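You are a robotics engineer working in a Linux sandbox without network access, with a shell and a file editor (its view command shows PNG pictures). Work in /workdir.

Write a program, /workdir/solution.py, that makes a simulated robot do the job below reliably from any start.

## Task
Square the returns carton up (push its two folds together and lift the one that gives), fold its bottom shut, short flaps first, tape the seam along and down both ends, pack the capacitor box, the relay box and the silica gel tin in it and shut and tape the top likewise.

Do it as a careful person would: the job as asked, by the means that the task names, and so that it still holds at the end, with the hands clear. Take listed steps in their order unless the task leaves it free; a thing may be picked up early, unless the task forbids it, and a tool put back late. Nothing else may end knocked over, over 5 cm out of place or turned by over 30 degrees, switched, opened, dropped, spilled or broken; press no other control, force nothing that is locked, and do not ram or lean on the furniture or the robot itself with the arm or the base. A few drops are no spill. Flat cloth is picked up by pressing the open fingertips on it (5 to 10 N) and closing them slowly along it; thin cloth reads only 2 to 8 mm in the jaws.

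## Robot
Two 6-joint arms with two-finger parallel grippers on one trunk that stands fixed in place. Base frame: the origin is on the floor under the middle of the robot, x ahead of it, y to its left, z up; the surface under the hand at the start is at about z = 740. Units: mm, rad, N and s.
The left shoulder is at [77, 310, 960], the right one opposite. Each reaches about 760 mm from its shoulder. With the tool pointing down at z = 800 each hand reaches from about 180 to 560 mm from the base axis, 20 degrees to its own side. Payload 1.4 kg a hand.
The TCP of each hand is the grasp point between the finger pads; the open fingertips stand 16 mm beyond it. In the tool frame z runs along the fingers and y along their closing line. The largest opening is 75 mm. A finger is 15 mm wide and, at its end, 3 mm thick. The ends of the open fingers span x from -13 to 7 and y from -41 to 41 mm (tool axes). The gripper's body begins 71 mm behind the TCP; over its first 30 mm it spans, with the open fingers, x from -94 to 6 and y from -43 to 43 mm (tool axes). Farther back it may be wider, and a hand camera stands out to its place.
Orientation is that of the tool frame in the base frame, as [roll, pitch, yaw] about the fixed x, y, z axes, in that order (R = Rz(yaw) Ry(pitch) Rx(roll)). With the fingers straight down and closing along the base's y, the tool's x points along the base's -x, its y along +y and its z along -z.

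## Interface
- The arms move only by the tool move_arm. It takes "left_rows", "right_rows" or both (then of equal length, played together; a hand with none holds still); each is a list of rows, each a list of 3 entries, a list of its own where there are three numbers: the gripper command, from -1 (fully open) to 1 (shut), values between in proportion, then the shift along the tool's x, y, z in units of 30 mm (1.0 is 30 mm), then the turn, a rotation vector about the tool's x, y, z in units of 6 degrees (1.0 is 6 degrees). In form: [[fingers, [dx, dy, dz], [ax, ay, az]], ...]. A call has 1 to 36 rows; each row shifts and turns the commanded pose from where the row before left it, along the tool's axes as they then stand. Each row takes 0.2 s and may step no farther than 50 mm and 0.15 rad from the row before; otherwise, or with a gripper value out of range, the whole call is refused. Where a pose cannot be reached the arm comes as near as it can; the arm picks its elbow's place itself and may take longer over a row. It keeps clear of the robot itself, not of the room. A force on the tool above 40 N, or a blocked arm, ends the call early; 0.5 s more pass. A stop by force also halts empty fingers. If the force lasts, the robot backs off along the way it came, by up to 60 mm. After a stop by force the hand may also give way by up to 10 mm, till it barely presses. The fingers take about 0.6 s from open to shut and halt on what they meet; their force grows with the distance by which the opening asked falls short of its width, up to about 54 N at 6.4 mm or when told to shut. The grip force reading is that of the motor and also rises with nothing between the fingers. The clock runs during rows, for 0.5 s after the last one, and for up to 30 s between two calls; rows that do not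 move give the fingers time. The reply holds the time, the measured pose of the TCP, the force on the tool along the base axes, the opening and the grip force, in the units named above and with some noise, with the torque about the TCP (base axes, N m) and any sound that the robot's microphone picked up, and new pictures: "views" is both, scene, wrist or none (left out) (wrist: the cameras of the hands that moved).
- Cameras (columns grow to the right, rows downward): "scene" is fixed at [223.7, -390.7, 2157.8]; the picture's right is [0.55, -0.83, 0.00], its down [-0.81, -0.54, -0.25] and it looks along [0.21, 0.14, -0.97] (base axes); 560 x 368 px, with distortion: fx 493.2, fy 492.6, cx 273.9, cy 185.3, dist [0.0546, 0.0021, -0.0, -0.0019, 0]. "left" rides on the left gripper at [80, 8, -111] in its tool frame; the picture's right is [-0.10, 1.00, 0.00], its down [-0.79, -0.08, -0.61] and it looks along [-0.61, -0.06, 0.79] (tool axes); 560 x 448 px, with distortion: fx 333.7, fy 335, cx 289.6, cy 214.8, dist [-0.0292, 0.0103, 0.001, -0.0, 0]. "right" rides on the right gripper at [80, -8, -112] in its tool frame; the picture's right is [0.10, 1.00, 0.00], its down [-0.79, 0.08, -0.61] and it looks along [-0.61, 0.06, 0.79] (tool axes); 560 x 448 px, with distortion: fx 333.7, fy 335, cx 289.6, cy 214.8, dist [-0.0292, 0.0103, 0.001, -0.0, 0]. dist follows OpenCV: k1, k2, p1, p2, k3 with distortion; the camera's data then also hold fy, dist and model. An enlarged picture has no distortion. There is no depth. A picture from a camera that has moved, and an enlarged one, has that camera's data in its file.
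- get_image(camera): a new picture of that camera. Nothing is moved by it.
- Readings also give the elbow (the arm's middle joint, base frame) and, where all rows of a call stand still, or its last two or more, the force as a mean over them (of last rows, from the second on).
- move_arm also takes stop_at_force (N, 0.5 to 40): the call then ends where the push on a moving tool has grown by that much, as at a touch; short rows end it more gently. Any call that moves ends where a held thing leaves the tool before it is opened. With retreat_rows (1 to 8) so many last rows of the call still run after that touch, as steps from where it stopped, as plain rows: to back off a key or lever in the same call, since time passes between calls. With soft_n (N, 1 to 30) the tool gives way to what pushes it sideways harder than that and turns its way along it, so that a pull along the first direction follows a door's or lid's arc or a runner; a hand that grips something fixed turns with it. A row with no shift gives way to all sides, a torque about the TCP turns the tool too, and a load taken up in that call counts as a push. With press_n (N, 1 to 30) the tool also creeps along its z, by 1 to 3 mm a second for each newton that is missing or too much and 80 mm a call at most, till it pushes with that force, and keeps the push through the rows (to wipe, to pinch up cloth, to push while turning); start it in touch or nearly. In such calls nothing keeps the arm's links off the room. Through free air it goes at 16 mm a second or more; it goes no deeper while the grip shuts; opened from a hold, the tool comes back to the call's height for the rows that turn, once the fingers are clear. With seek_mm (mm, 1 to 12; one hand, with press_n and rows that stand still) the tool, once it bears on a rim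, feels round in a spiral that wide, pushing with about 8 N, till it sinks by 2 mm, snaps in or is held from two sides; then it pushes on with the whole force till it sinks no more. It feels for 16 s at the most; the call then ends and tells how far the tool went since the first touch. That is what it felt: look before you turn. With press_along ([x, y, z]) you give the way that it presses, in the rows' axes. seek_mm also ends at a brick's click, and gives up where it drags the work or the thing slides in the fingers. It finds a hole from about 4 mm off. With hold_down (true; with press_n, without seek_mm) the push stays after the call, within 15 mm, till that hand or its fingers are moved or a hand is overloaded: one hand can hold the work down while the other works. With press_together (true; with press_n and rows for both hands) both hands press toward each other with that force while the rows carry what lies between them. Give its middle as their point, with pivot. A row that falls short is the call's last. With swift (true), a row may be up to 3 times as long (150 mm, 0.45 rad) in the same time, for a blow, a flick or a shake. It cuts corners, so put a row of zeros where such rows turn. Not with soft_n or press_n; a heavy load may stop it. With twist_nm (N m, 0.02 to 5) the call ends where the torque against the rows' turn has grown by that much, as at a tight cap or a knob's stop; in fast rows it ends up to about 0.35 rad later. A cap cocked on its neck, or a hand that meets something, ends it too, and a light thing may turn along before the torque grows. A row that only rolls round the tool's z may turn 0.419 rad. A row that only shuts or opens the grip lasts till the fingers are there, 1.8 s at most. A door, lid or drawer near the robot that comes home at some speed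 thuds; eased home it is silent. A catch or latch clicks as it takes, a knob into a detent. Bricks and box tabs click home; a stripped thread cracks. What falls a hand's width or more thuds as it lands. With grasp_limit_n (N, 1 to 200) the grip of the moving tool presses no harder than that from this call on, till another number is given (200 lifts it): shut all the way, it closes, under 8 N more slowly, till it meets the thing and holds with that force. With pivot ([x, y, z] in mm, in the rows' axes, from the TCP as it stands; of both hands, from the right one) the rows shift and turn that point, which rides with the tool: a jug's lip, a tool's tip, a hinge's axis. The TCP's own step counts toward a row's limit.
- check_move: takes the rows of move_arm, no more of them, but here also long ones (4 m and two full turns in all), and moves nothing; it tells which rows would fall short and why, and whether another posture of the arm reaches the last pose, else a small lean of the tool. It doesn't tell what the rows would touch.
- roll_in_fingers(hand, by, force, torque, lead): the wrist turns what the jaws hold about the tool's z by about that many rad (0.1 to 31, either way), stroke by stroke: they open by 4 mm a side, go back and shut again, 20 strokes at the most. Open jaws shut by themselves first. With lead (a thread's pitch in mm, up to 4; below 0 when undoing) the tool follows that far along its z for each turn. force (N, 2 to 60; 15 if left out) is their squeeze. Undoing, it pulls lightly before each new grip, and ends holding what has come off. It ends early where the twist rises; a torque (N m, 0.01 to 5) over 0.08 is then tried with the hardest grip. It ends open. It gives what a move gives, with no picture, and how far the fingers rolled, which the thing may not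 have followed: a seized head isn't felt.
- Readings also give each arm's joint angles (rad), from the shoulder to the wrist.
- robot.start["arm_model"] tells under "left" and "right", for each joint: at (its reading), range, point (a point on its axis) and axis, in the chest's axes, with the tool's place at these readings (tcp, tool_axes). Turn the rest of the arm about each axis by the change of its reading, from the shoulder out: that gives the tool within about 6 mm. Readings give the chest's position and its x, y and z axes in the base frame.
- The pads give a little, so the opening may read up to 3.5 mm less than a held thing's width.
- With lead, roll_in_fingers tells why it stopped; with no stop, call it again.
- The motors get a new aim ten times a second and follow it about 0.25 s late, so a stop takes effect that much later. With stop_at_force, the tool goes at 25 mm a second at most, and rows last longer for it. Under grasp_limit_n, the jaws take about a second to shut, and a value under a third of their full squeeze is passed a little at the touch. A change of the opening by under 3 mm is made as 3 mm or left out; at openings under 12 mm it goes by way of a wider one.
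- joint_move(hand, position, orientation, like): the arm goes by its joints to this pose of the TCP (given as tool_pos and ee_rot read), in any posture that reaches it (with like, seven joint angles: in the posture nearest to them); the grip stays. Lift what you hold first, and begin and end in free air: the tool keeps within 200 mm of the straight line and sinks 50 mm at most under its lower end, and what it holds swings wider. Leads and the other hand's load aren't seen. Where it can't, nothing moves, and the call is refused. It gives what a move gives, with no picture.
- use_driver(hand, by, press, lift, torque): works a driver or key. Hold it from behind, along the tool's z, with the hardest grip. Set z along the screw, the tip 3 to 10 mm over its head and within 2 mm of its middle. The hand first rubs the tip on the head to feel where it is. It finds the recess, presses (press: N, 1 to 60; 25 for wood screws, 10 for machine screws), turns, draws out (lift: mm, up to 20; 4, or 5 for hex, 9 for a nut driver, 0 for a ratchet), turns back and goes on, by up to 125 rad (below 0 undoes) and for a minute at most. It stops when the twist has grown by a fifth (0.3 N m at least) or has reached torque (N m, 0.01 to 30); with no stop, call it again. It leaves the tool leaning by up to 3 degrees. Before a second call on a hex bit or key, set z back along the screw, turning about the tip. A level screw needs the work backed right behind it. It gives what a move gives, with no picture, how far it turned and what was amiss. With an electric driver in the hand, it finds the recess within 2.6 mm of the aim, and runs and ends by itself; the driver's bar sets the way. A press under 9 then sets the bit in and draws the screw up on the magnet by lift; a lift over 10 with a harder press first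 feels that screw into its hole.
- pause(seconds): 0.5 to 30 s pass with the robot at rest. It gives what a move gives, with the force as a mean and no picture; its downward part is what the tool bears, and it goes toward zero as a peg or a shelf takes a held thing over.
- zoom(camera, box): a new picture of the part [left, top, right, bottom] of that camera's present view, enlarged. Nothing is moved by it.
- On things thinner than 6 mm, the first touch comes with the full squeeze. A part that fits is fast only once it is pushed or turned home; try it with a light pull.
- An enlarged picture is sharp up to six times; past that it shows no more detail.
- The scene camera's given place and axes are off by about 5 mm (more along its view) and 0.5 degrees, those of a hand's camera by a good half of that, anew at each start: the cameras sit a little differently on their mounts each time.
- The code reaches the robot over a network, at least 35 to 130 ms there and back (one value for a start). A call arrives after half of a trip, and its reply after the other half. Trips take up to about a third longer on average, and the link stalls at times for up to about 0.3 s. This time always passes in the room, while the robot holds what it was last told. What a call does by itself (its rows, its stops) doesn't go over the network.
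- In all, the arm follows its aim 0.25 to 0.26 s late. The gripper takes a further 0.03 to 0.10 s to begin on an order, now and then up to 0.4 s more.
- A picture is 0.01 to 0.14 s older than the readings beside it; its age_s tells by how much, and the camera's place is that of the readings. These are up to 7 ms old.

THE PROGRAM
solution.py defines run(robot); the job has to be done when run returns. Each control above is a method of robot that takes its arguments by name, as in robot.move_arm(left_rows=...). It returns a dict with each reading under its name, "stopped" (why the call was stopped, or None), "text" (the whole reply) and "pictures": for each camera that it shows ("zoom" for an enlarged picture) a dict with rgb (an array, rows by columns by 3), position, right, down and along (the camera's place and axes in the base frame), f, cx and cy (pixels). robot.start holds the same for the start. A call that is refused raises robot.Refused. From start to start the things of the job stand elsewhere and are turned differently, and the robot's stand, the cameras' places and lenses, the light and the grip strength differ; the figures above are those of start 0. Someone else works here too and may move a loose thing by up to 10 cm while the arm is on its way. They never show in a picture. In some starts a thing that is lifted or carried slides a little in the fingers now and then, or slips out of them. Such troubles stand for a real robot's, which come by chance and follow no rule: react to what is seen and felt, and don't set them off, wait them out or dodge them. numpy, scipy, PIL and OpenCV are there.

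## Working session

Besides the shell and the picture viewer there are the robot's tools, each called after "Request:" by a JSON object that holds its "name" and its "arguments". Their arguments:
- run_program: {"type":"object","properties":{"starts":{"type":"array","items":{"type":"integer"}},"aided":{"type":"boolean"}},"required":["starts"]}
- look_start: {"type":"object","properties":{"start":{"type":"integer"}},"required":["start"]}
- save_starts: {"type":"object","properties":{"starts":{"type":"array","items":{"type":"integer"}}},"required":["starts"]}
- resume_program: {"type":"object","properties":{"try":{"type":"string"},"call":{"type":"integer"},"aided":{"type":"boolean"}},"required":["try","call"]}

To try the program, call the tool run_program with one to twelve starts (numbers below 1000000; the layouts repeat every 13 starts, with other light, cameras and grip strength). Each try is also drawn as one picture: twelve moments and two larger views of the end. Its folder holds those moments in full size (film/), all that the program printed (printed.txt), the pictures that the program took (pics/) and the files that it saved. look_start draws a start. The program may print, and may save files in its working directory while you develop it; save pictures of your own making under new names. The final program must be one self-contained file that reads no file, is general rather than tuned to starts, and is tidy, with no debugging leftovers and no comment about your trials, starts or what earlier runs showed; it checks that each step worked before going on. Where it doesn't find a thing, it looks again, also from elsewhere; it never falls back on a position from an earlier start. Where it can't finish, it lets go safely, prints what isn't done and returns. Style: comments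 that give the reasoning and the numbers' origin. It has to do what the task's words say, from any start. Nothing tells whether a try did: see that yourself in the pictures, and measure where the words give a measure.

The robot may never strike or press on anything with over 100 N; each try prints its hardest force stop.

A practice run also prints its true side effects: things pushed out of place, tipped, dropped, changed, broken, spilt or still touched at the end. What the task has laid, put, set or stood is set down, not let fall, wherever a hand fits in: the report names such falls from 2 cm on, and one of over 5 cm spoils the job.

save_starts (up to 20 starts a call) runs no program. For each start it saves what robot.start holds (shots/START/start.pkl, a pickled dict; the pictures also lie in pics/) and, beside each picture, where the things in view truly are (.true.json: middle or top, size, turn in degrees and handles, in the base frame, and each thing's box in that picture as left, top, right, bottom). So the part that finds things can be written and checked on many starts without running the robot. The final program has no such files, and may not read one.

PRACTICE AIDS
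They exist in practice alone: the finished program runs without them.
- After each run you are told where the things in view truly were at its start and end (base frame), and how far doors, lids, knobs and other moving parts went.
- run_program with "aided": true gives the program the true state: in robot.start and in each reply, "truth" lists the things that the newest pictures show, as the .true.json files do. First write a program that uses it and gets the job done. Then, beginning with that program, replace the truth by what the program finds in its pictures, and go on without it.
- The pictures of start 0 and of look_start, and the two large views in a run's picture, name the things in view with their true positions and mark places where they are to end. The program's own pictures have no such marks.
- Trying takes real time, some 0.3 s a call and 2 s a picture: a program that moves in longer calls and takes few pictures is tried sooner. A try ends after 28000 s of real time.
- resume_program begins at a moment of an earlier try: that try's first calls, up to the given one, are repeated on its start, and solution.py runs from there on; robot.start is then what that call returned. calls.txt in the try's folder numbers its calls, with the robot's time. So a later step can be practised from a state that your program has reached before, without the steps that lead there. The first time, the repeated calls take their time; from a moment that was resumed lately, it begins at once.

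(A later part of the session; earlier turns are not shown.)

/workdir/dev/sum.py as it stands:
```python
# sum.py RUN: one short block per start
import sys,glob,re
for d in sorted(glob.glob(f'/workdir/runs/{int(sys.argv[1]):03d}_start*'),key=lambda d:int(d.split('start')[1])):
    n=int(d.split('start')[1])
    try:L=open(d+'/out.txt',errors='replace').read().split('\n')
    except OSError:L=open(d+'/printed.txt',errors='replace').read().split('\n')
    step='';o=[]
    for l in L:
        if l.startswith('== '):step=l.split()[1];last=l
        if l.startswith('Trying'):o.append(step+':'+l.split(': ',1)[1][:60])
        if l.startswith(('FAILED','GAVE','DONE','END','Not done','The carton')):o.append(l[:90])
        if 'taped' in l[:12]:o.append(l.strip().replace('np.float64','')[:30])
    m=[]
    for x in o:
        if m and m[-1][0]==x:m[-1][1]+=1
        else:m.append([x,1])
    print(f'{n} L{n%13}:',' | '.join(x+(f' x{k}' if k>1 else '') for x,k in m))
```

```bash
cd /workdir && python3 dev/sum.py 79; sed -n '/^== 1/,/^Trying/p' runs/079_start63/out.txt | cut -c1-170 | tail -32
```

```text
52 L0: 2:the fingertips missed the carton. | 2:the carton did not stand up. x4 | GAVE UP stand it up | END t=306
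53 L1: 1:the carton's fold did not give. x2 | 1:an arm was stopped on its way. x2 | 1:the carton's fold did not give. | GAVE UP open the carton | END t=475
54 L2: 1:the carton's fold did not give. x2 | 2:the fingertips missed the carton. x2 | 2:the carton did not stand up. | 2:the fingertips missed the carton. x2 | GAVE UP stand it up | END t=437
55 L3: 2:the fingertips missed the carton. x5 | GAVE UP stand it up | END t=295
56 L4: 2:the carton did not stand up. x5 | GAVE UP stand it up | END t=316
57 L5: 7:the roller has lost its way on the carton. x3 | 7:the carton has been moved. x2 | GAVE UP tape the bottom | END t=734
59 L7: 2:the carton did not stand up. | 2:the fingertips missed the carton. x4 | GAVE UP stand it up | END t=262
60 L8: taped 1.0 [59, 55] | 15:the roller has lost its way on the carton. | taped 1.0 [57, 100] | 15:the tape does not cover the seam and both ends. | taped 1.0 [102, 97] | DONE | END t=1317
61 L9: 2:the carton did not stand up. x5 | GAVE UP stand it up | END t=357
62 L10: taped 1.0 [60, 55] | 9:the capacitor box is not where it was. x5 | GAVE UP pack the capacitor box | END t=590
63 L11: 2:the fingertips missed the carton. x4 | 2:the carton did not stand up. | GAVE UP stand it up | END t=276
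64 L12: 2:the carton did not stand up. | 2:the fingertips missed the carton. | 2:the carton did not stand up. x3 | GAVE UP stand it up | END t=280
  slide:190 t=48 | l [ 333 -141  754] e=[ 6 -5 10] F=[1 4 9] | r [ 546 -456  754] e=[22  0 12] F=[2 1 8]
  slide:199 t=49 | l [ 332 -142  754] e=[ 6 -5  9] F=[2 3 8] | r [ 545 -456  754] e=[22  0 12] F=[3 2 6]
  slide:203 t=51 | l [ 332 -141  781] e=[-1  1  0] F=[ 0 -1  0] | r [ 544 -456  780] e=[-1  0 -3] F=[ 2  0 -1]
   fit v009_fit C(442,-296,y2,p0,s2) 0.022
  look t=57 C(442,-296,y2,p0,s2)
   T  [ 435 -210  742] y2 t0 mid=[ 438. -295.]
   fit v010_fit C(442,-301,y2,p0,s2) 0.017
  land:94 STOP t=63 | l [434 -70 746] e=[0 0 0] F=[3 0 1]
   land left 746
  land:94 STOP t=66 | r [ 451 -527  744] e=[0 0 0] F=[ 1 -1  1]
   land right 744
  lift_fold:79 t=71 | l [427 -74 748] e=[-2 11 -7] F=[-3  9  1] | r [ 458 -482  743] e=[  7 -28   4] F=[-2 -8  3]
   T  [ 434 -189  742] y3 t0 mid=[ 438. -274.]
  lift_fold:84 t=76 | l [422 -75 748] e=[  2  34 -20] F=[ 3 19 10] | r [ 475 -469  765] e=[ 24 -73   3] F=[  2 -22   2]
   T  [ 436 -185  742] y6 t0 mid=[ 445. -268.] LW=10
  lift_fold:85 t=80 | l [424 -70 745] e=[-7  9 -2] F=[0 8 6] | r [ 457 -442  847] e=[  7 -18   4] F=[ 0 -5  1]
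   T  [ 431 -185  742] y4 t0 mid=[ 436. -251.] LW=39
  lift_fold:90 t=87 | l [427 -72 745] e=[-6  1  3] F=[-1  6  5] | r [ 442 -239  890] e=[ -1 -12   4] F=[ 0 -4  2]
   T  [ 429 -199  746] y1 t2 mid=[ 428. -154.] LW=122
  lift_fold:92 t=114 | l [434 -77 747] e=[ 1 -2  2] F=[2 0 1] | r [ 447 -353  898] e=[-1 -1  0] F=[-2  0  0]
   T  [ 429 -197  742] y1 t0 mid=[ 429. -209.] LW=82
  lift_fold:93 t=117 | l [434 -56 769] e=[ 1 -2 -1] F=[ 2 -1 -1] | r [ 451 -423  907] e=[ 1 -1 -1] F=[-2  1 -1]
   T  [ 429 -197  742] y1 t0 mid=[ 430. -228.] LW=69
   fit v011_fit C(431,-229,y1,p0,s72) 0.007
  look t=117 C(431,-229,y1,p0,s72)
   T  [ 429 -197  742] y1 t0 mid=[ 430. -228.] LW=69
== 2 stand it up call=52 t=117 real=236 cpu=5
   grip {'left': array([ 0., 38., 60.,  0.]), 'right': array([200.,  50.,  30.,  30.])} [np.float64(13.0), np.float64(14.0)]
   fit v012_fit C(431,-229,y1,p0,s72) 0.008
  tip_over:284 t=129 | l [ 388 -118  836] e=[ 5  7 -4] F=[-1  3  0] | r [ 398 -351  826] e=[ 2 -3 -1] F=[ 0 -3 -1]
   T  [ 428 -199  761] y3 t9 mid=[ 431. -247.] LW=56
Trying to stand it up: the fingertips missed the carton.
```

```bash
cd /workdir && for s in 40 41 47; do echo "-- $s"; sed -n '/^== 2/,/^== 3/p' runs/071_start$s/out.txt | cut -c1-170 | head -19; done; for s in 57 60 62; do echo "-- $s"; sed -n '/^== 3/,/^== 4/p' runs/079_start$s/out.txt | grep -vE 'fit' | cut -c1-170 | head -14; done
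```

```text
-- 40
== 2 stand it up call=69 t=135 real=213 cpu=10
   grip right (-60, -45, 1) 20.717368898586606 [ 455. -185.  876.]
   fit v014_fit C(483,-202,y12,p0,s68) 0.053
  take_flaps:102 t=150 | r [ 398 -327  900] e=[-1 -1 -1] F=[-2  1  2] w=56.4
  take_flaps:103 t=152 | r [ 399 -326  899] e=[ 0  0 -2] F=[0 0 1] w=1.5
   | stopped in row 14 (right hand): the held thing left the tool; the commanded pose is now the measured one
  stand_up:179 STOP t=156 | r [ 403 -296 1038] e=[0 0 0] F=[-1 -1 -1]
   T  [ 415 -218  742] y14 t0 mid=[ 425. -259.] LW=60
Trying to stand it up: a flap is not in the jaws.
  back_off:29 t=157 | l [ 386  210 1037] e=[0 0 0] F=[0 0 0]
  back_off:29 t=161 | r [ 402 -297 1099] e=[-1 -1  0] F=[-2 -1 -1]
   fit v015_fit C(423,-249,y25,p90,s87) 1.135
   fit v016_fit C(409,-253,y18,p90,s94) 1.345
   fit v017_fit C(437,-256,y14,p0,s63) 0.007
  look t=165 C(437,-256,y14,p0,s63)
   T  [ 415 -218  742] y14 t0 mid=[ 425. -259.] LW=60
   fit v018_fit G(381,-549,y-10) 0.126
   grip right (60, 30, -1) 19.12729989757185 [ 455. -185.  876.]
   fit v019_fit C(437,-256,y14,p0,s63) 0.008
-- 41
== 2 stand it up call=55 t=102 real=174 cpu=9
   grip right (-30, -30, 1) 17.005198212702098 [ 455. -185.  876.]
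   | right hand out of reach, approached as far as the arm can: row 14 (row 14: the arm would meet the robot's body; short by 5.0 mm and 0.07 rad)
Trying to stand it up: an arm was stopped on its way.
  back_off:29 t=108 | l [ 388  210 1036] e=[0 0 0] F=[ 1 -1  1]
  back_off:29 t=112 | r [ 261 -263 1015] e=[ 1  1 -1] F=[0 0 0] w=56.6
   fit v014_fit C(371,-287,y-8,p0,s69) 0.019
  look t=115 C(371,-287,y-8,p0,s69)
   T  [ 374 -246  742] y-8 t0 mid=[ 368. -286.] LW=62
   fit v015_fit G(518,-612,y23) 0.136
   grip right (-30, -30, 1) 15.35088450864337 [ 455. -185.  876.]
   | right hand out of reach, approached as far as the arm can: row 25 (row 25: the arm would meet the robot's body; short by 8.0 mm and 0.105 rad)
Trying to stand it up: an arm was stopped on its way.
  back_off:29 t=128 | l [ 388  210 1036] e=[0 0 0] F=[ 0 -1 -1]
  back_off:29 t=131 | r [ 252 -306 1013] e=[-1  0  1] F=[ 1 -1  0] w=56.6
   fit v016_fit C(370,-287,y-8,p0,s68) 0.019
  look t=134 C(370,-287,y-8,p0,s68)
   T  [ 374 -246  742] y-8 t0 mid=[ 368. -286.] LW=62
   fit v017_fit G(517,-613,y22) 0.148
-- 47
== 2 stand it up call=35 t=72 real=117 cpu=6
   grip right (-30, -30, 1) 18.861792652234797 [ 455. -185.  876.]
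   | right hand out of reach, approached as far as the arm can: row 10 (row 10: the arm would meet the robot's body; short by 7.0 mm and 0.035 rad)
Trying to stand it up: an arm was stopped on its way.
  back_off:29 t=78 | l [ 387  212 1037] e=[0 0 0] F=[-1 -1  1]
  back_off:29 t=79 | r [ 201 -326  924] e=[0 0 0] F=[1 1 0] w=56.6
   fit v010_fit C(435,-246,y-2,p0,s77) 0.008
  look t=79 C(435,-246,y-2,p0,s77)
   T  [ 433 -223  742] y-2 t0 mid=[ 432. -247.] LW=74
   fit v011_fit G(469,-648,y9) 0.069
   grip right (-30, -30, 1) 19.128827492958898 [ 455. -185.  876.]
   | right hand out of reach, approached as far as the arm can: row 29 (row 29: the arm would meet the robot's body; short by 7.0 mm and 0.105 rad)
Trying to stand it up: an arm was stopped on its way.
  back_off:29 t=95 | l [ 387  212 1038] e=[0 0 0] F=[0 0 0]
  back_off:29 t=96 | r [ 276 -296  933] e=[0 0 0] F=[ 0 -1  0] w=55.9
   fit v012_fit C(435,-246,y-2,p0,s77) 0.007
  look t=100 C(435,-246,y-2,p0,s77)
   T  [ 433 -223  742] y-2 t0 mid=[ 432. -247.] LW=74
   fit v013_fit G(469,-649,y9) 0.071
-- 57
== 3 square it up call=50 t=114 real=223 cpu=6
   grip (3, 0, -30, -1, -24) 22.167622349808482
   grip (1, 0, 45, 1, 0) 26.373640307477274
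  take_flaps:104 t=122 | l [ 432 -103  976] e=[0 0 0] F=[0 1 1] w=56.4 | r [ 581 -290  977] e=[ 0  1 -1] F=[-1  0  0] w=55.9
  take_flaps:105 t=125 | l [428 -96 971] e=[-3  6 -4] F=[-2  2  1] w=2.8 | r [ 584 -294  977] e=[ 2 -3 -1] F=[ 2 -1  1] w=2.8
  twist:138 t=129 | l [466 -62 976] e=[-6  5 -4] F=[-1  0 -1] w=2.8 | r [ 457 -308  984] e=[ 5 -3  1] F=[2 1 0] w=2.8
   T  [ 367 -236  883] y-5 t89 mid=[ 445. -198.] LBF=-15 LW=121
  twist:140 t=148 | l [452 -66 974] e=[ 1  6 -2] F=[ 1 -2  3] w=2.8 | r [ 473 -313  977] e=[-1 -2 -1] F=[ 0 -1  1] w=2.8
   T  [ 355 -200  878] y2 t90 mid=[ 442. -195.] LBF=-15 LW=91
  leave_flaps:114 t=149 | l [450 -72 975] e=[ 0  1 -1] F=[1 0 1] w=29.7 | r [ 474 -311  977] e=[ 0 -1 -1] F=[0 0 2] w=29.9
  leave_flaps:115 t=151 | l [ 420  -55 1021] e=[ 0  0 -1] F=[0 0 0] w=29.7 | r [ 435 -314 1018] e=[ 2  0 -1] F=[ 0  0 -1] w=29.9
  look t=153 C(448,-196,y3,p90,s90)
   T  [ 356 -196  876] y3 t90 mid=[ 443. -191.] LW=90
== 4 fold the bottom's short flaps call=64 t=153 real=332 cpu=8
-- 60
== 3 square it up call=50 t=117 real=230 cpu=6
   grip (3, 0, -30, -1, -24) 20.09741468915172
   grip (1, 0, 30, 1, 0) 34.90787918043124
  take_flaps:104 t=128 | l [436 -77 977] e=[0 1 1] F=[-1  1  0] w=55.8 | r [ 485 -312  976] e=[0 1 1] F=[ 0 -1  1] w=55.8
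  take_flaps:105 t=130 | l [434 -70 972] e=[-2  9 -4] F=[1 0 3] w=2.9 | r [ 487 -319  976] e=[ 2 -6  1] F=[ 2 -2  1] w=2.7
  twist:138 t=133 | l [462 -79 974] e=[-5  9 -6] F=[-1  2 -1] w=2.7 | r [ 441 -329  981] e=[ 3 -2  2] F=[ 1 -1  0] w=2.7
   T  [ 368 -254  880] y-8 t88 mid=[ 446. -216.] LBF=-17 LW=125
  twist:140 t=152 | l [448 -64 972] e=[-3  8 -4] F=[ 2 -1  3] w=2.7 | r [ 472 -317  978] e=[ 1 -6  3] F=[ 0 -2  2] w=2.7
   T  [ 362 -208  878] y4 t90 mid=[ 449. -201.] LBF=-18 LW=91
  leave_flaps:114 t=153 | l [450 -71 974] e=[ 0  2 -1] F=[0 1 0] w=29.7 | r [ 472 -312  977] e=[ 1 -2  2] F=[-1  0  0] w=29.7
  leave_flaps:115 t=155 | l [ 420  -54 1021] e=[1 1 0] F=[1 0 0] w=29.7 | r [ 443 -313 1025] e=[1 0 0] F=[0 0 0] w=29.7
  look t=158 C(452,-193,y6,p90,s86)
   T  [ 364 -199  876] y5 t90 mid=[ 451. -194.] LBF=-6 LW=88
== 4 fold the bottom's short flaps call=64 t=158 real=330 cpu=8
-- 62
== 3 square it up call=68 t=138 real=300 cpu=8
   grip (3, 0, -30, -1, -24) 22.167622349808482
   grip (1, 0, 15, 1, 0) 34.54439004859734
  take_flaps:104 t=146 | l [371 -92 976] e=[0 2 0] F=[ 0  1 -2] w=56.6 | r [ 478 -305  973] e=[0 1 1] F=[1 0 1] w=56.3
  take_flaps:105 t=149 | l [370 -83 971] e=[ 0 10 -4] F=[-1  2  4] w=2.9 | r [ 483 -313  973] e=[ 5 -7  0] F=[-1 -1  0] w=2.6
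  twist:138 t=152 | l [464 -58 972] e=[-8 10 -8] F=[-2  3 -2] w=2.6 | r [ 453 -312  978] e=[ 7 -4  0] F=[ 0 -1  0] w=2.6
   T  [ 367 -239  879] y-4 t89 mid=[ 445. -202.] LBF=-17 LW=120
  twist:140 t=170 | l [448 -62 970] e=[-2 10 -5] F=[1 0 2] w=2.6 | r [ 473 -318  973] e=[ 5 -6  1] F=[ 1 -2  2] w=2.6
   T  [ 357 -205  877] y4 t90 mid=[ 444. -201.] LBF=-19 LW=89
  leave_flaps:114 t=171 | l [450 -70 973] e=[ 0  3 -3] F=[ 1 -1  0] w=29.4 | r [ 471 -313  971] e=[ 4 -2 -1] F=[1 0 0] w=29.8
  leave_flaps:115 t=173 | l [ 420  -55 1021] e=[ 0  0 -1] F=[ 0  0 -1] w=29.4 | r [ 454 -313 1028] e=[ 1 -1  0] F=[ 0  1 -1] w=29.8
  look t=176 C(450,-191,y6,p90,s86)
   T  [ 357 -195  876] y5 t90 mid=[ 444. -192.] LBF=-6 LW=87
== 4 fold the bottom's short flaps call=82 t=176 real=395 cpu=10
```

```bash
cd /workdir && for s in 52 54 55 56 57 59 60 61 62 63 64; do echo -n "$s: "; sed -n '/^== 1/,/^== 2/p' runs/079_start$s/out.txt | grep -A1 -E 'lift_fold:(90|93)' | grep -oE 'LW=[0-9]+' | tail -2 | tr '\n' ' '; done; echo; sed -n '/^== 0/,$p' runs/079_start53/out.txt | grep -vE '^   (rim|fit)|slide:(19[09]|203)|land' | cut -c1-190 | head -64
```

```text
52: LW=119 LW=64 54: LW=101 LW=93 55: LW=125 LW=75 56: LW=128 LW=80 57: LW=128 LW=80 59: LW=122 LW=70 60: LW=128 LW=79 61: LW=115 LW=59 62: LW=125 LW=74 63: LW=122 LW=69 64: LW=123 LW=70 
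== 0 find the things call=0 t=0 real=0 cpu=0
  lineup [array([14.2, 22.3,  0. ]), array([-1.1, 14.9,  0. ])]
== 1 open the carton call=15 t=23 real=41 cpu=2
  shove C(500,-220,y-8,p0,s2) -> C(500,-220,y-8,p0,s2) [(array([-160., -100.,   10.]), array([ 0.4,  0. , -0.9])), (array([160., 100.,  10.]), array([ 0. ,  0.4, -0.9]))]
  slide:185 t=38 | l [370  -9 746] e=[-4 -7  7] F=[-2  0  5] | r [ 415 -384  747] e=[10  1  5] F=[0 0 4]
  look t=57 C(502,-224,y-7,p0,s2)
   T  [ 496 -146  742] y-8 t0 mid=[ 496. -146.]
  lift_fold:79 t=73 | l [528  -2 727] e=[12 17 -7] F=[ 0 12  4] | r [ 483 -417  742] e=[ -1 -36   3] F=[ -2 -13   0]
   T  [ 500 -126  742] y-7 t0 mid=[ 490. -210.]
   | stopped in row 23 (left hand): the force on the tool passed its limit at 40 N (the readings are from after the stop); the commanded pose is now the measured one
  lift_fold:84 STOP t=78 | l [529  -2 727] e=[0 0 0] F=[-4  2  2] | r [ 491 -419  767] e=[0 0 0] F=[0 0 0]
   T  [ 500 -130  742] y-7 t0 mid=[ 490. -214.]
  lift_fold:96 t=80 | l [531  17 767] e=[-3 -2 -1] F=[ 1  0 -1] | r [ 474 -428  778] e=[-2  9 -4] F=[ 0  0 -1]
   T  [ 486 -108  765] y-13 t7 mid=[ 467. -191.] LW=5
   | heard: thud
  look t=85 C(476,-44,y-16,p0,s-16)
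   T  [486  28 782] y-17 t9 mid=[461. -53.]
Trying to open the carton: the carton's fold did not give.
  back_off:29 t=88 | l [ 399  297 1034] e=[-1 -1 -1] F=[1 0 0]
  back_off:30 t=89 | l [ 399  297 1034] e=[-1 -1 -1] F=[2 1 0]
  back_off:29 t=90 | r [ 326 -300  984] e=[1 0 0] F=[-1  0  0]
  back_off:30 t=91 | r [ 326 -300  984] e=[1 0 0] F=[-1  0  0]
  look t=92 C(479,-51,y-18,p0,s2)
   T  [486  28 782] y-17 t9 mid=[461. -53.]
  shove C(500,-220,y-8,p0,s2) -> C(500,-220,y-8,p0,s2) [(array([ -80., -100.,   10.]), array([ 0. ,  0.4, -0.9])), (array([ 80., 100.,  10.]), array([ 0. ,  0.4, -0.9]))]
  look t=106 C(476,-67,y-17,p0,s2)
   T  [483  16 781] y-16 t9 mid=[460. -66.]
  shove C(500,-220,y-8,p0,s2) -> C(500,-220,y-8,p0,s2) [(array([-160., -100.,   10.]), array([ 0. ,  0.4, -0.9])), (array([160., 100.,  10.]), array([ 0. ,  0.4, -0.9]))]
  slide:185 t=118 | l [440  95 780] e=[ 22 -18   6] F=[-1  0  5] | r [ 525 -247  751] e=[ 8 -3  7] F=[0 0 7]
  look t=137 C(515,-211,y-9,p0,s2)
   T  [ 511 -134  742] y-9 t0 mid=[ 498. -218.]
WARN hits left -2 ball 5 row 6 of 17
  lift_fold:79 t=153 | l [545  10 724] e=[15 19 -5] F=[ 0 11  4] | r [ 493 -404  742] e=[  0 -37   2] F=[ -3 -14   0]
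   T  [ 516 -114  742] y-9 t0 mid=[ 503. -198.]
   | stopped in row 28 (right hand): the arm was blocked; the commanded pose is now the measured one
  lift_fold:84 STOP t=160 | l [547   9 724] e=[0 0 0] F=[-1  1  0] | r [ 499 -406  766] e=[0 0 0] F=[ 0 -1  0]
   T  [ 515 -118  742] y-8 t0 mid=[ 503. -202.]
  lift_fold:96 t=162 | l [548  26 764] e=[-4 -5 -1] F=[ 2 -2  0] | r [ 484 -414  777] e=[ 0  9 -5] F=[-1  0 -1]
   T  [ 512 -102  768] y-10 t6 mid=[ 497. -186.]
   | heard: thud
  look t=167 C(438,136,y-88,p0,s-103)
   T  [415 240 794] y2 t2 mid=[418. 155.]
Trying to open the carton: the carton's fold did not give.
  back_off:29 t=170 | l [ 402  300 1031] e=[ 1  0 -2] F=[0 0 0]
  back_off:30 t=171 | l [ 402  300 1031] e=[ 1  0 -2] F=[0 0 1]
  back_off:29 t=172 | r [ 325 -301  983] e=[0 0 0] F=[-2 -1 -1]
  back_off:30 t=173 | r [ 325 -301  983] e=[0 0 0] F=[-2  0 -2]
  look t=174 C(444,146,y183,p0,s2)
   T 
  shove C(500,-220,y-8,p0,s2) -> C(479,-86,y290,p0,s2) [(array([  80., -100.,   10.]), array([ 0.,  0., -1.])), (array([-160.,  100.,   10.]), array([-0.4,  0. , -0.9]))]
  look t=189 C(473,174,y165,p0,s2)
   T 
  shove C(500,-220,y-8,p0,s2) -> C(476,137,y148,p0,s2) [(array([ 80., 100.,  10.]), array([ 0.,  0., -1.])), (array([ -80., -100.,   10.]), array([ 0.4, -0.3, -0.8]))]
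  look t=200 C(473,237,y176,p0,s2)
   T 
  shove C(500,-220,y-8,p0,s2) -> C(480,116,y223,p0,s2) [(array([ 160., -100.,   10.]), array([ 0. , -0.4, -0.9])), (array([-80., 100.,  10.]), array([ 0.4,  0. , -0.9]))]
   | stopped in row 18 (right hand): the force on the tool passed its limit at 43 N (the readings are from after the stop); the commanded pose is now the measured one
Trying to open the carton: an arm was stopped on its way.
  back_off:29 t=206 | l [582 387 774] e=[0 0 0] F=[1 0 1]
  back_off:30 t=210 | l [582 388 832] e=[ 0  1 -1] F=[0 0 0]
  back_off:29 t=210 | r [412  83 794] e=[0 0 0] F=[ 1 -5  4]
  back_off:30 t=212 | r [412  83 794] e=[0 0 0] F=[ 0 -4  3]
  look t=216 C(478,294,y170,p0,s2)
   T 
```

View /workdir/runs/079_start53/film.png

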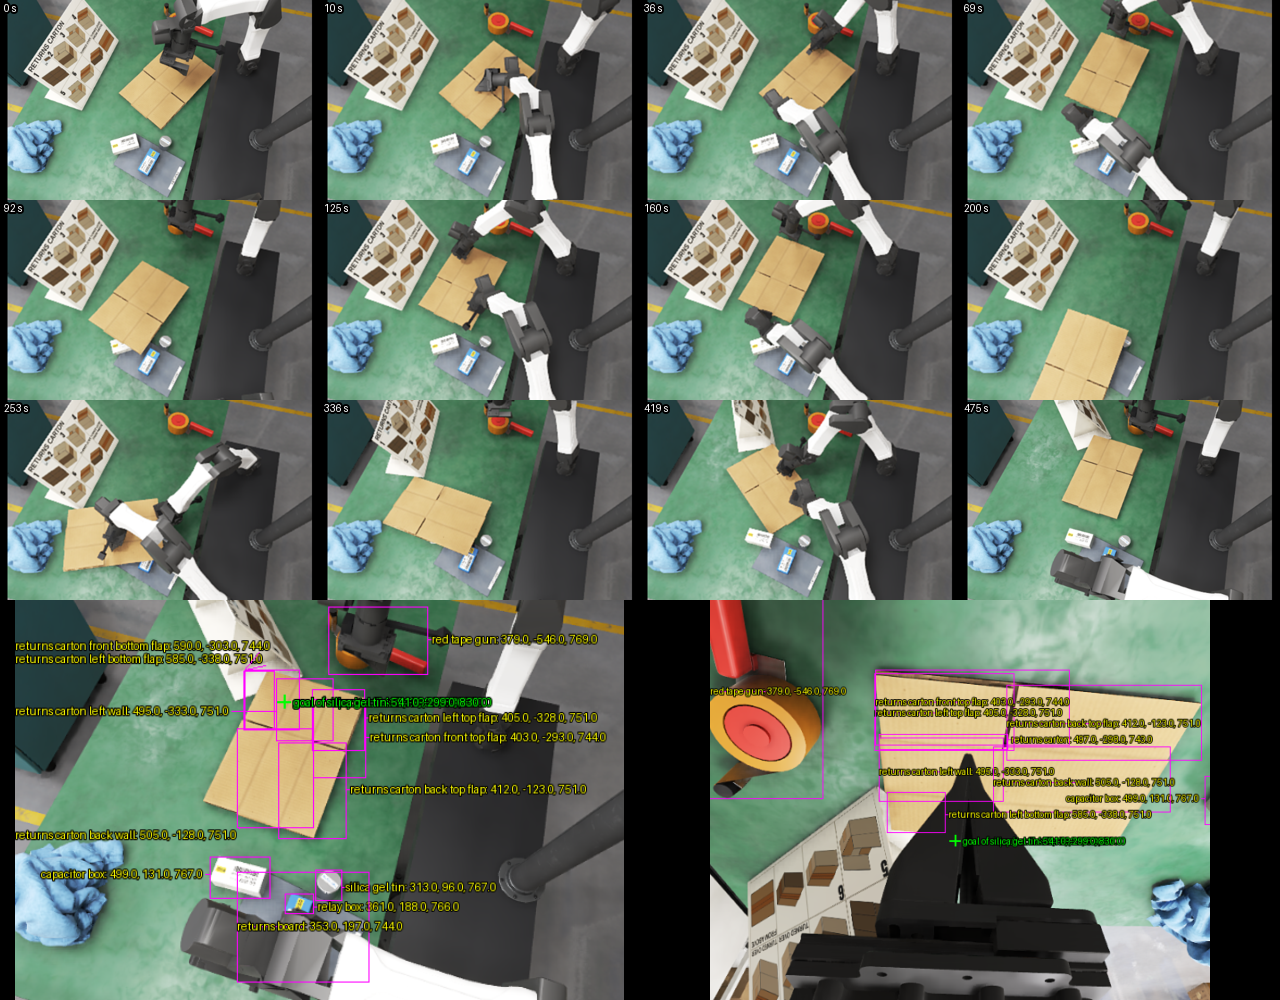

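```bash
cd /workdir; wc -l src/*.py; ls dev runs | head -150 | tr '\n' ' '; cat solution.py
```

```text
   177 src/a_geometry.py
   204 src/b_motion.py
   181 src/c_things.py
   337 src/d_pictures.py
   167 src/e_eyes.py
   221 src/f_job.py
   303 src/g_folding.py
   164 src/h_taping.py
   133 src/i_packing.py
    82 src/j_job.py
  1969 total
dev: __pycache__ ck.py dbg.py feas.py geo.py gn.py har.py kin.py lay.py lib.py log.sh maps.py mock.py mocks.sh mont.py o.sh resume.txt show.sh sq.py st.py steps.py stiff.py sub.py sum.py tp.py trace.py up.py var  runs: 002_start0 003_start0 004_start6 005_start6 006_start6 007_start6 008_start6 009_start6 010_start19 010_start6 011_start19 012_start6 013_start6 014_start6 015_start6 016_start6 017_start6 018_start6 019_start6 020_start6 021_start6 022_start12 023_start5 024_start5 025_start5 026_start6 027_start6 028_start6 029_start6 030_start6 031_start6 032_start6 033_start19 033_start6 034_start6 035_start6 036_start6 037_start6 038_start6 039_start6 040_start6 041_start6 042_start6 043_start6 044_start6 045_start6 046_start6 047_start6 048_start6 049_start6 051_start14 051_start15 051_start17 051_start20 051_start22 051_start23 051_start25 051_start26 051_start29 051_start6 052_start17 052_start20 052_start22 052_start6 053_start16 053_start17 053_start25 053_start6 054_start16 054_start6 055_start16 055_start25 055_start6 056_start16 056_start17 056_start25 056_start6 057_start6 058_start6 059_start16 059_start17 059_start25 059_start6 060_start6 061_start6 062_start6 063_start6 064_start6 065_start6 066_start6 067_start6 068_start39 068_start40 068_start41 068_start42 068_start43 068_start44 068_start45 068_start46 068_start47 068_start48 068_start49 068_start50 069_start39 069_start46 070_start46 071_start39 071_start40 071_start41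 071_start42 071_start43 071_start44 071_start46 071_start47 071_start48 071_start49 071_start50 071_start51 072_start51 import sys; sys.path.insert(0,'/workdir/dev')
from har import *
def run(robot):
    WATCH.update(['lift_fold','twist','fold_short_flaps','bend','tape','tip_over','put_good','take_good','put_gun']);go(robot)
```

```bash
cd /workdir; cat src/a_geometry.py src/b_motion.py
```

```text
import contextlib
import functools
import itertools
import re

import cv2
import numpy as np
from scipy.optimize import least_squares, minimize
from scipy.spatial.transform import Rotation

# ----------------------------------------------------------------------------- geometry
# Lengths are in mm, forces in N. Joint angles are in rad, all other angles in degrees.
X, Y, Z = np.eye(3)
DEG = np.pi / 180
HANDS = ("left", "right")
SIDE = {"left": 1, "right": -1}
OTHER = {"left": "right", "right": "left"}
TABLE_Z = 740.0


def vec(*a):
    return np.array(a, float)


def unit(v):
    return v / np.linalg.norm(v)


def turn(axis, rad):
    """Rotation matrices about a unit axis, for one angle or an array of them."""
    k = np.array([[0, -axis[2], axis[1]], [axis[2], 0, -axis[0]], [-axis[1], axis[0], 0]])
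    a = np.asarray(rad, float)[..., None, None]
    return np.eye(3) + np.sin(a) * k + (1 - np.cos(a)) * (k @ k)


def rotvec(R):
    return Rotation.from_matrix(R).as_rotvec()


def wrap(degrees, period=360):
    return (degrees + period / 2) % period - period / 2


def stack(poses):
    """Poses (position, orientation) as one array of positions and one of orientations."""
    return [np.array(part) for part in zip(*poses)]


def down(heading=0.0, lean=0.0, side=0.0, roll=0.0):
    """Tool orientation. From straight down, the fingertips lean ahead along the heading and
    then to its left (side); roll turns the hand about its fingers."""
    straight = np.diag([-1.0, 1.0, -1.0])
    return turn(Z, heading * DEG) @ turn(X, side * DEG) @ turn(Y, -lean * DEG) @ straight @ turn(Z, roll * DEG)


# ----------------------------------------------------------------------------- the arms
# Link lengths and joint ranges are those of robot.start["arm_model"], written as a base
# yaw, three pitch joints, a wrist yaw and a wrist roll.
UPPER, FORE, WRIST = 264.0, vec(245, 0, 60), 74.0
FLANGE_TO_TCP = vec(44, 0, 166.3)
TOOL_AHEAD = np.array([[0, 0, 1], [0, 1, 0], [-1, 0, 0]], float)
LOW = vec(-2.58, -1.536, 0.035, -1.536, -1.536, -2.059)
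HIGH = vec(2.58, 2.059, 3.054, 1.536, 1.536, 2.059)
# Joint stiffness in N m/rad, from the lag of the tool behind its command under known pushes.
STIFFNESS = vec(280, 350, 350, 30, 11.5, 9)
FINGERTIP = vec(-3, 0, 16)


def shoulder(hand):
    return vec(60, 300 * SIDE[hand], 960)


def forward(hand, q):
    """Joint angles (..., 6) -> TCP, tool axes, a point on each joint's axis, those axes."""
    R1 = turn(Z, q[..., 0])
    p2 = shoulder(hand) + R1 @ vec(20, 0, 0)
    R2 = R1 @ turn(Y, q[..., 1])
    p3 = p2 + R2 @ (UPPER * Z)
    R3 = R2 @ turn(Y, q[..., 2] - np.pi / 2)
    p4 = p3 + R3 @ FORE
    R4 = R3 @ turn(Y, q[..., 3])
    p5 = p4 + R4 @ (WRIST * X)
    R5 = R4 @ turn(Z, q[..., 4])
    R = R5 @ turn(X, q[..., 5]) @ TOOL_AHEAD
    points = [shoulder(hand), p2, p3, p4, p5, p5]
    return p5 + R @ FLANGE_TO_TCP, R, points, [Z, R1 @ Y, R1 @ Y, R1 @ Y, R4 @ Z, R5 @ X]


def inverse(hand, p, R):
    """Poses -> joint angles (elbow up) and the margin: rad left to the nearest joint stop,
    or, in units of 200 mm, the spare reach or the wrist's distance from the arm's own base.
    Below 0 the pose is out of reach."""
    w = p - R @ FLANGE_TO_TCP - shoulder(hand)
    base = np.arctan2(w[..., 1], w[..., 0])
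    M = turn(Z, -base) @ R @ TOOL_AHEAD.T
    pitch = np.arctan2(-M[..., 2, 0], M[..., 0, 0])
    yaw = np.arcsin(np.clip(M[..., 1, 0], -1, 1))
    roll = np.arctan2(-M[..., 1, 2], M[..., 1, 1])
    x = np.hypot(w[..., 0], w[..., 1]) - WRIST * np.cos(pitch) - 20
    z = w[..., 2] + WRIST * np.sin(pitch)
    reach, fore = np.hypot(x, z), np.linalg.norm(FORE)
    bend = np.arccos(np.clip((reach ** 2 - UPPER ** 2 - fore ** 2) / (2 * UPPER * fore), -1, 1))
    lift = np.arctan2(x, z) - np.arctan2(fore * np.sin(bend), UPPER + fore * np.cos(bend))
    elbow = bend + np.arctan2(FORE[2], FORE[0])
    q = np.stack([base, lift, elbow, wrap(pitch - lift - elbow + np.pi / 2, 2 * np.pi), yaw, roll], -1)
    return q, np.minimum(np.minimum(q - LOW, HIGH - q).min(-1), np.minimum(UPPER + fore - 8 - reach, x - 60) / 200)


def place(hand, R, point, where, force=None, weights=()):
    """The command that brings a point of the tool to a place. It lies so far beyond that the
    soft joints push with `force` there and bear the weights ((tool point, N), ...)."""
    p = where - R @ point
    loads = [(p + R @ at, newtons * Z) for at, newtons in weights] + ([] if force is None else [(where, force)])
    if not loads:
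        return p, R
    q = inverse(hand, p, R)[0]
    points, axes = forward(hand, q)[2:]
    torque = sum((np.cross(axes, (at - np.array(points)) / 1000) @ f for at, f in loads))
    return forward(hand, q + torque / STIFFNESS)[:2]


def tip(hand, R, where, force=None):
    return place(hand, R, FINGERTIP, where, force)


# ----------------------------------------------------------------------------- clearances
# The hand as balls (x, y, z, radius in the tool frame), from its given spans and from how
# its fingers and camera look in the pictures. The first four of a finger are its tip.
FINGER_BALLS = vec([-7, 1.5, 12, 4], [2, 1.5, 12, 4], [-14, 3, -6, 6], [0, 3, -6, 6], [-26, 5, -28, 8],
                   [-3, 7, -28, 9], [-50, 9, -50, 10], [-25, 10, -52, 13], [-5, 11, -52, 13], [-80, 10, -62, 12])
BODY_BALLS = vec(*[[x, y, -78, 14] for x in (-80, -44, -8) for y in (-32, 0, 32)],
                 *[[-44, 0, z, 31] for z in (-105, -135, -165)],
                 [-80, 0, -100, 18], [15, 0, -120, 9], [45, 0, -120, 9])
FINGERTIP_BALLS = [0, 1, 2, 3, 10, 11, 12, 13]
# (from joint, to joint, share of the way, radius) along wrist, forearm and upper arm
LINK_BALLS = ([(4, 3, t, 37) for t in (0.5, 1)] + [(3, 2, t, 38) for t in (0.2, 0.4, 0.6, 0.8)]
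              + [(3, 2, 1, 48)] + [(2, 1, t, 44) for t in (0.3, 0.6, 0.9)])


def hand_balls(hand, grip):
    finger = FINGER_BALLS + vec(0, 18.75 * (1 - grip), 0, 0)
    return np.vstack([finger, finger * vec(1, -1, 1, 1), BODY_BALLS, [84, 8 * SIDE[hand], -117, 22]])


def arm_balls(hand, q, tool_balls):
    """Centres (..., n, 3) and radii of the balls that stand for an arm with its hand."""
    p, R, joints, axes = forward(hand, q)
    tool = p[..., None, :] + tool_balls[:, :3] @ np.swapaxes(R, -1, -2)
    links = [joints[a] + (joints[b] - joints[a]) * t for a, b, t, _ in LINK_BALLS]
    motor = [joints[4] + axes[4] * out for out in (35, 62)]  # the wrist's yaw motor stands out by 90 mm
    radii = np.r_[tool_balls[:, 3], [r for *_, r in LINK_BALLS], 33, 33]
    return np.concatenate([tool, np.stack(links + motor, -2)], -2), radii


def box(centre, size, R=np.eye(3)):
    return np.array(centre, float), np.array(size, float) / 2, R


def box_gaps(balls, boxes):
    """For each ball, its distance from the nearest box (below 0: how deep it is inside)."""
    centres, radii = balls
    gaps = np.full(centres.shape[:-1], 1e3)
    for centre, half, R in boxes:
        d = np.abs((centres - centre) @ R) - half
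        gaps = np.minimum(gaps, np.linalg.norm(np.maximum(d, 0), axis=-1) + np.minimum(d.max(-1), 0))
    return gaps - radii


def ball_gap(a, b):
    d = np.linalg.norm(a[0][..., :, None, :] - b[0][..., None, :, :], axis=-1)
    return (d - a[1][:, None] - b[1]).min((-1, -2))


# The table; the robot's crossbar, as far out as check_move refuses the hand's camera; its mast;
# and the next table to the left, on which a heat sealer stands with its arm raised.
FIXED = [box((500, 0, TABLE_Z - 100), (3000, 3000, 200)), box((48, 0, 755), (236, 860, 210)),
         box((-35, 0, 1300), (70, 70, 900)), box((720, 990, TABLE_Z), (1000, 1000, 500))]


# ----------------------------------------------------------------------------- motion
NOTHING = np.zeros((0, 4))


class Trouble(Exception):
    """A step did not work out."""


class Arms:
    """Moves the two arms, and keeps track of the commanded poses that rows start from."""

    def __init__(self, robot):
        self.robot = robot
        self.reading = robot.start
        self.command = {h: self.pose(h) for h in HANDS}
        self.grip = {h: float(np.clip(1 - self.width(h) / 37.5, -1, 1)) for h in HANDS}
        self.load = dict.fromkeys(HANDS, NOTHING)  # balls of what a hand carries
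        self.unsure = set()  # hands whose commanded pose is known only roughly
        self.sounds = []
        self.random = np.random.default_rng(0)

    def pose(self, hand):
        R = Rotation.from_euler("xyz", self.reading[hand + "_ee_rot"]).as_matrix()
        return vec(*self.reading[hand + "_tool_pos"]), R

    def point(self, hand, point=FINGERTIP):
        p, R = self.pose(hand)
        return p + R @ point

    def force(self, hand):
        return vec(*self.reading[hand + "_wrist_force"])

    def width(self, hand):
        return self.reading[hand + "_grip_width"]

    def joints(self, hand):
        return inverse(hand, *self.command[hand])[0]

    def balls(self, hand, q=None, grip=None):
        tool = np.vstack([hand_balls(hand, self.grip[hand] if grip is None else grip), self.load[hand]])
        return arm_balls(hand, self.joints(hand) if q is None else q, tool)

    def play(self, paths, settle=1, **options):
        """Runs paths (hand: one pose a row) together. Returns whether they ran to their end."""
        count = max(len(path) for path in paths.values()) + settle
        paths = {h: list(path) + [path[-1]] * (count - len(path)) for h, path in paths.items()}
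        for first in range(0, count, 36):
            rows = {}
            for hand, path in paths.items():
                rows[hand + "_rows"] = []
                for p, R in path[first:first + 36]:
                    p0, R0 = self.command[hand]
                    rows[hand + "_rows"].append([self.grip[hand], (R0.T @ (p - p0) / 30).tolist(),
                                                 (rotvec(R0.T @ R) / (6 * DEG)).tolist()])
                    self.command[hand] = p, R
            self.reading = self.robot.move_arm(**rows, **options)
            self.sounds += re.findall("rip|snap|thud", str(self.reading.get("heard")))
            if self.reading["stopped"] or "out of reach" in self.reading["text"]:
                # The robot takes its command back to about where the tool has got to.
                self.command.update({hand: self.pose(hand) for hand in paths})
                self.unsure.update(paths)
                return False
        return True

    def move(self, *stations, step=20.0, swing=0.1, settle=1, **options):
        """Straight lines through stations ({hand: pose}); the hands reach each one together.
        step (mm) and swing (rad) are the most that a row of 0.2 s covers."""
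        paths = {h: [self.command[h]] for h in stations[0]}
        for station in stations:
            legs = {h: (p - paths[h][-1][0], rotvec(paths[h][-1][1].T @ R)) for h, (p, R) in station.items()}
            n = int(max(max(np.linalg.norm(d) / step, np.linalg.norm(w) / swing) for d, w in legs.values())) + 1
            for hand, (d, w) in legs.items():
                p, R = paths[hand][-1]
                paths[hand] += [(p + d * i / n, R @ Rotation.from_rotvec(w * i / n).as_matrix())
                                for i in range(1, n + 1)]
        return self.play({h: path[1:] for h, path in paths.items()}, settle, **options)

    def wait(self, seconds):
        self.reading = self.robot.pause(seconds=seconds)

    def shifted(self, hand, by):
        p, R = self.command[hand]
        return p + by, R

    def fingers(self, grips, rows=3, **options):
        self.grip.update(grips)
        self.play({h: [self.command[h]] for h in grips}, rows - 1, **options)

    def land(self, hand, drop=50, force=6):
        """Lowers a hand until it meets something, and gives its fingertips' height as it is read."""
        p, R = self.command[hand]
        self.move({hand: (p - drop * Z, R)}, step=2.5, stop_at_force=force)
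        self.command[hand] = vec(p[0], p[1], self.command[hand][0][2]), R  # a touch leaves it on its line
        return self.point(hand)[2]

    def room(self, hand, p, R, boxes, grip=None, other=None):
        """How comfortable poses are, in mm: the least of the clearance (the fingertips, which
        are to touch things, aside) and the reach margin, with 0.01 rad counted as 1 mm."""
        q, spare = inverse(hand, p, R)
        room, within = 100 * spare, spare > 0
        if within.any():
            balls = self.balls(hand, q[within], grip)
            gaps = np.delete(box_gaps(balls, boxes + FIXED), FINGERTIP_BALLS, -1).min(-1)
            room[within] = np.minimum(room[within], gaps if other is None else np.minimum(gaps, ball_gap(balls, other) - 10))
        return room

    def least_room(self, hand, poses, boxes, grip=None, other=None):
        return self.room(hand, *stack(poses), boxes, grip, other).min()

    def easiest(self, hand, options, poses, boxes, grip=None, enough=10.0):
        """The first of the options whose poses leave enough room, or else the one that leaves most."""
        return max(options, key=lambda option: min(enough, self.least_room(hand, poses(option), boxes, grip)))

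    def route(self, hand, goal, other, boxes, margin):
        """Joint angles of a way to `goal` that keeps clear of the boxes and the other arm's balls:
        direct if it can be, else by a two-tree random search, then shortened."""
        start = self.joints(hand)

        def clearance(q):
            balls, spare = self.balls(hand, q), inverse(hand, *forward(hand, q)[:2])[1]
            return np.min([box_gaps(balls, boxes + FIXED).min(-1), ball_gap(balls, other) - 10, 1000 * spare], 0)

        ends = [(forward(hand, q)[0], clearance(q) - 2) for q in (start, goal)]

        def free(a, b):
            q = np.linspace(a, b, 2 + int(np.abs(b - a).max() / 0.035))
            p = forward(hand, q)[0]
            # Near its ends the way may be as tight as those ends are.
            need = np.min([c + 0.2 * np.linalg.norm(p - e, axis=1) for e, c in ends], 0)
            return bool((clearance(q) >= np.minimum(need, margin)).all())

        trees = [[(start, None)], [(goal, None)]]
        way = [start, goal] if free(start, goal) else None
        for trial in range(1500):
            if way:
                break
            tree, far = trees[trial % 2], trees[1 - trial % 2]
            middle = start + (goal - start) * self.random.random()
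            aim = np.clip(middle + self.random.normal(size=6) * vec(0.3, 0.4, 0.5, 0.6, 0.5, 0.5) * (1 + trial / 500),
                          LOW + 0.1, HIGH - vec(0.1, 0.1, 0.5, 0.1, 0.2, 0.1))
            aim[2], aim[4] = max(aim[2], 0.45), max(aim[4], -1.33)
            near = min(tree, key=lambda node: np.abs(node[0] - aim).sum())
            aim = near[0] + (aim - near[0]) * min(1.0, self.random.uniform(0.1, 0.7) / np.abs(aim - near[0]).max())
            if not free(near[0], aim):
                continue
            tree.append((aim, near))
            meet = min(far, key=lambda node: np.abs(node[0] - aim).sum())
            if free(aim, meet[0]):
                halves = []
                for node in (tree[-1], meet):
                    halves.append([])
                    while node:
                        halves[-1].append(node[0])
                        node = node[1]
                way = (halves[0][::-1] + halves[1])[::-1 if trial % 2 else 1]
        if not way:
            raise Trouble("no clear way for the %s arm" % hand)
        for _ in range(30 if len(way) > 2 else 0):
            i, j = sorted(self.random.choice(len(way) - 1, 2, replace=False))
            a = way[i] + (way[i + 1] - way[i]) * self.random.random()
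            b = way[j] + (way[j + 1] - way[j]) * self.random.random()
            if free(a, b):
                way = way[:i + 1] + [a, b] + way[j + 1:]
        return way

    def reset(self, hand):
        """Rows are steps, so an error in the commanded pose would last. A move by joints sets it anew."""
        p, R = self.command[hand]
        self.unsure.remove(hand)
        with contextlib.suppress(self.robot.Refused):
            self.reading = self.robot.joint_move(hand=hand, position=p.tolist(), like=list(self.reading[hand + "_joint angles"]),
                                                 orientation=Rotation.from_matrix(R).as_euler("xyz").tolist())

    def travel(self, goals, boxes, grips=None, margin=22.0, step=42.0):
        """Takes hands through free air to their goal poses, one after the other, or together
        where their ways allow it. The grips change before the hands set off."""
        ways, ends = {}, {}
        for hand, goal in goals.items():
            ends[hand], spare = inverse(hand, *goal)
            if spare < 0:
                raise Trouble("a pose is out of the %s arm's reach" % hand)
        for hand in self.unsure & set(goals):
            self.reset(hand)
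        wait = 2 * any(self.grip[hand] != grip for hand, grip in (grips or {}).items())
        self.grip.update(grips or {})
        # A hand whose goal is still taken up by the other arm goes second.
        for hand in sorted(goals, key=lambda h: -ball_gap(self.balls(h, ends[h]), self.balls(OTHER[h]))):
            other = OTHER[hand]
            way = self.route(hand, ends[hand], self.balls(other, ends[other] if ways else None), boxes, margin)
            fine = np.vstack([np.linspace(a, b, 2 + int(np.abs(b - a).max() / 0.004)) for a, b in zip(way, way[1:])])
            ps, Rs = forward(hand, fine)[:2]
            length = np.maximum(np.linalg.norm(np.diff(ps, axis=0), axis=1) / step,
                                np.linalg.norm(rotvec(np.swapaxes(Rs[:-1], 1, 2) @ Rs[1:]), axis=1) / 0.125)
            length = np.r_[0, np.cumsum(length)]
            marks = np.linspace(0, length[-1], 2 + int(length[-1]))[1:]
            ways[hand] = np.vstack([fine[[0] * wait], fine[np.searchsorted(length, marks[:-1])], ends[hand]])
        count = max(len(q) for q in ways.values())
        both = [self.balls(h, q[np.minimum(np.arange(count), len(q) - 1)]) for h, q in ways.items()]
        together = len(both) == 2 and ball_gap(*both).min() > 40
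        for group in [list(ways)] if together else [[h] for h in ways]:
            if not self.play({h: list(zip(*forward(h, ways[h])[:2])) for h in group}):
                raise Trouble("an arm was stopped on its way")
```

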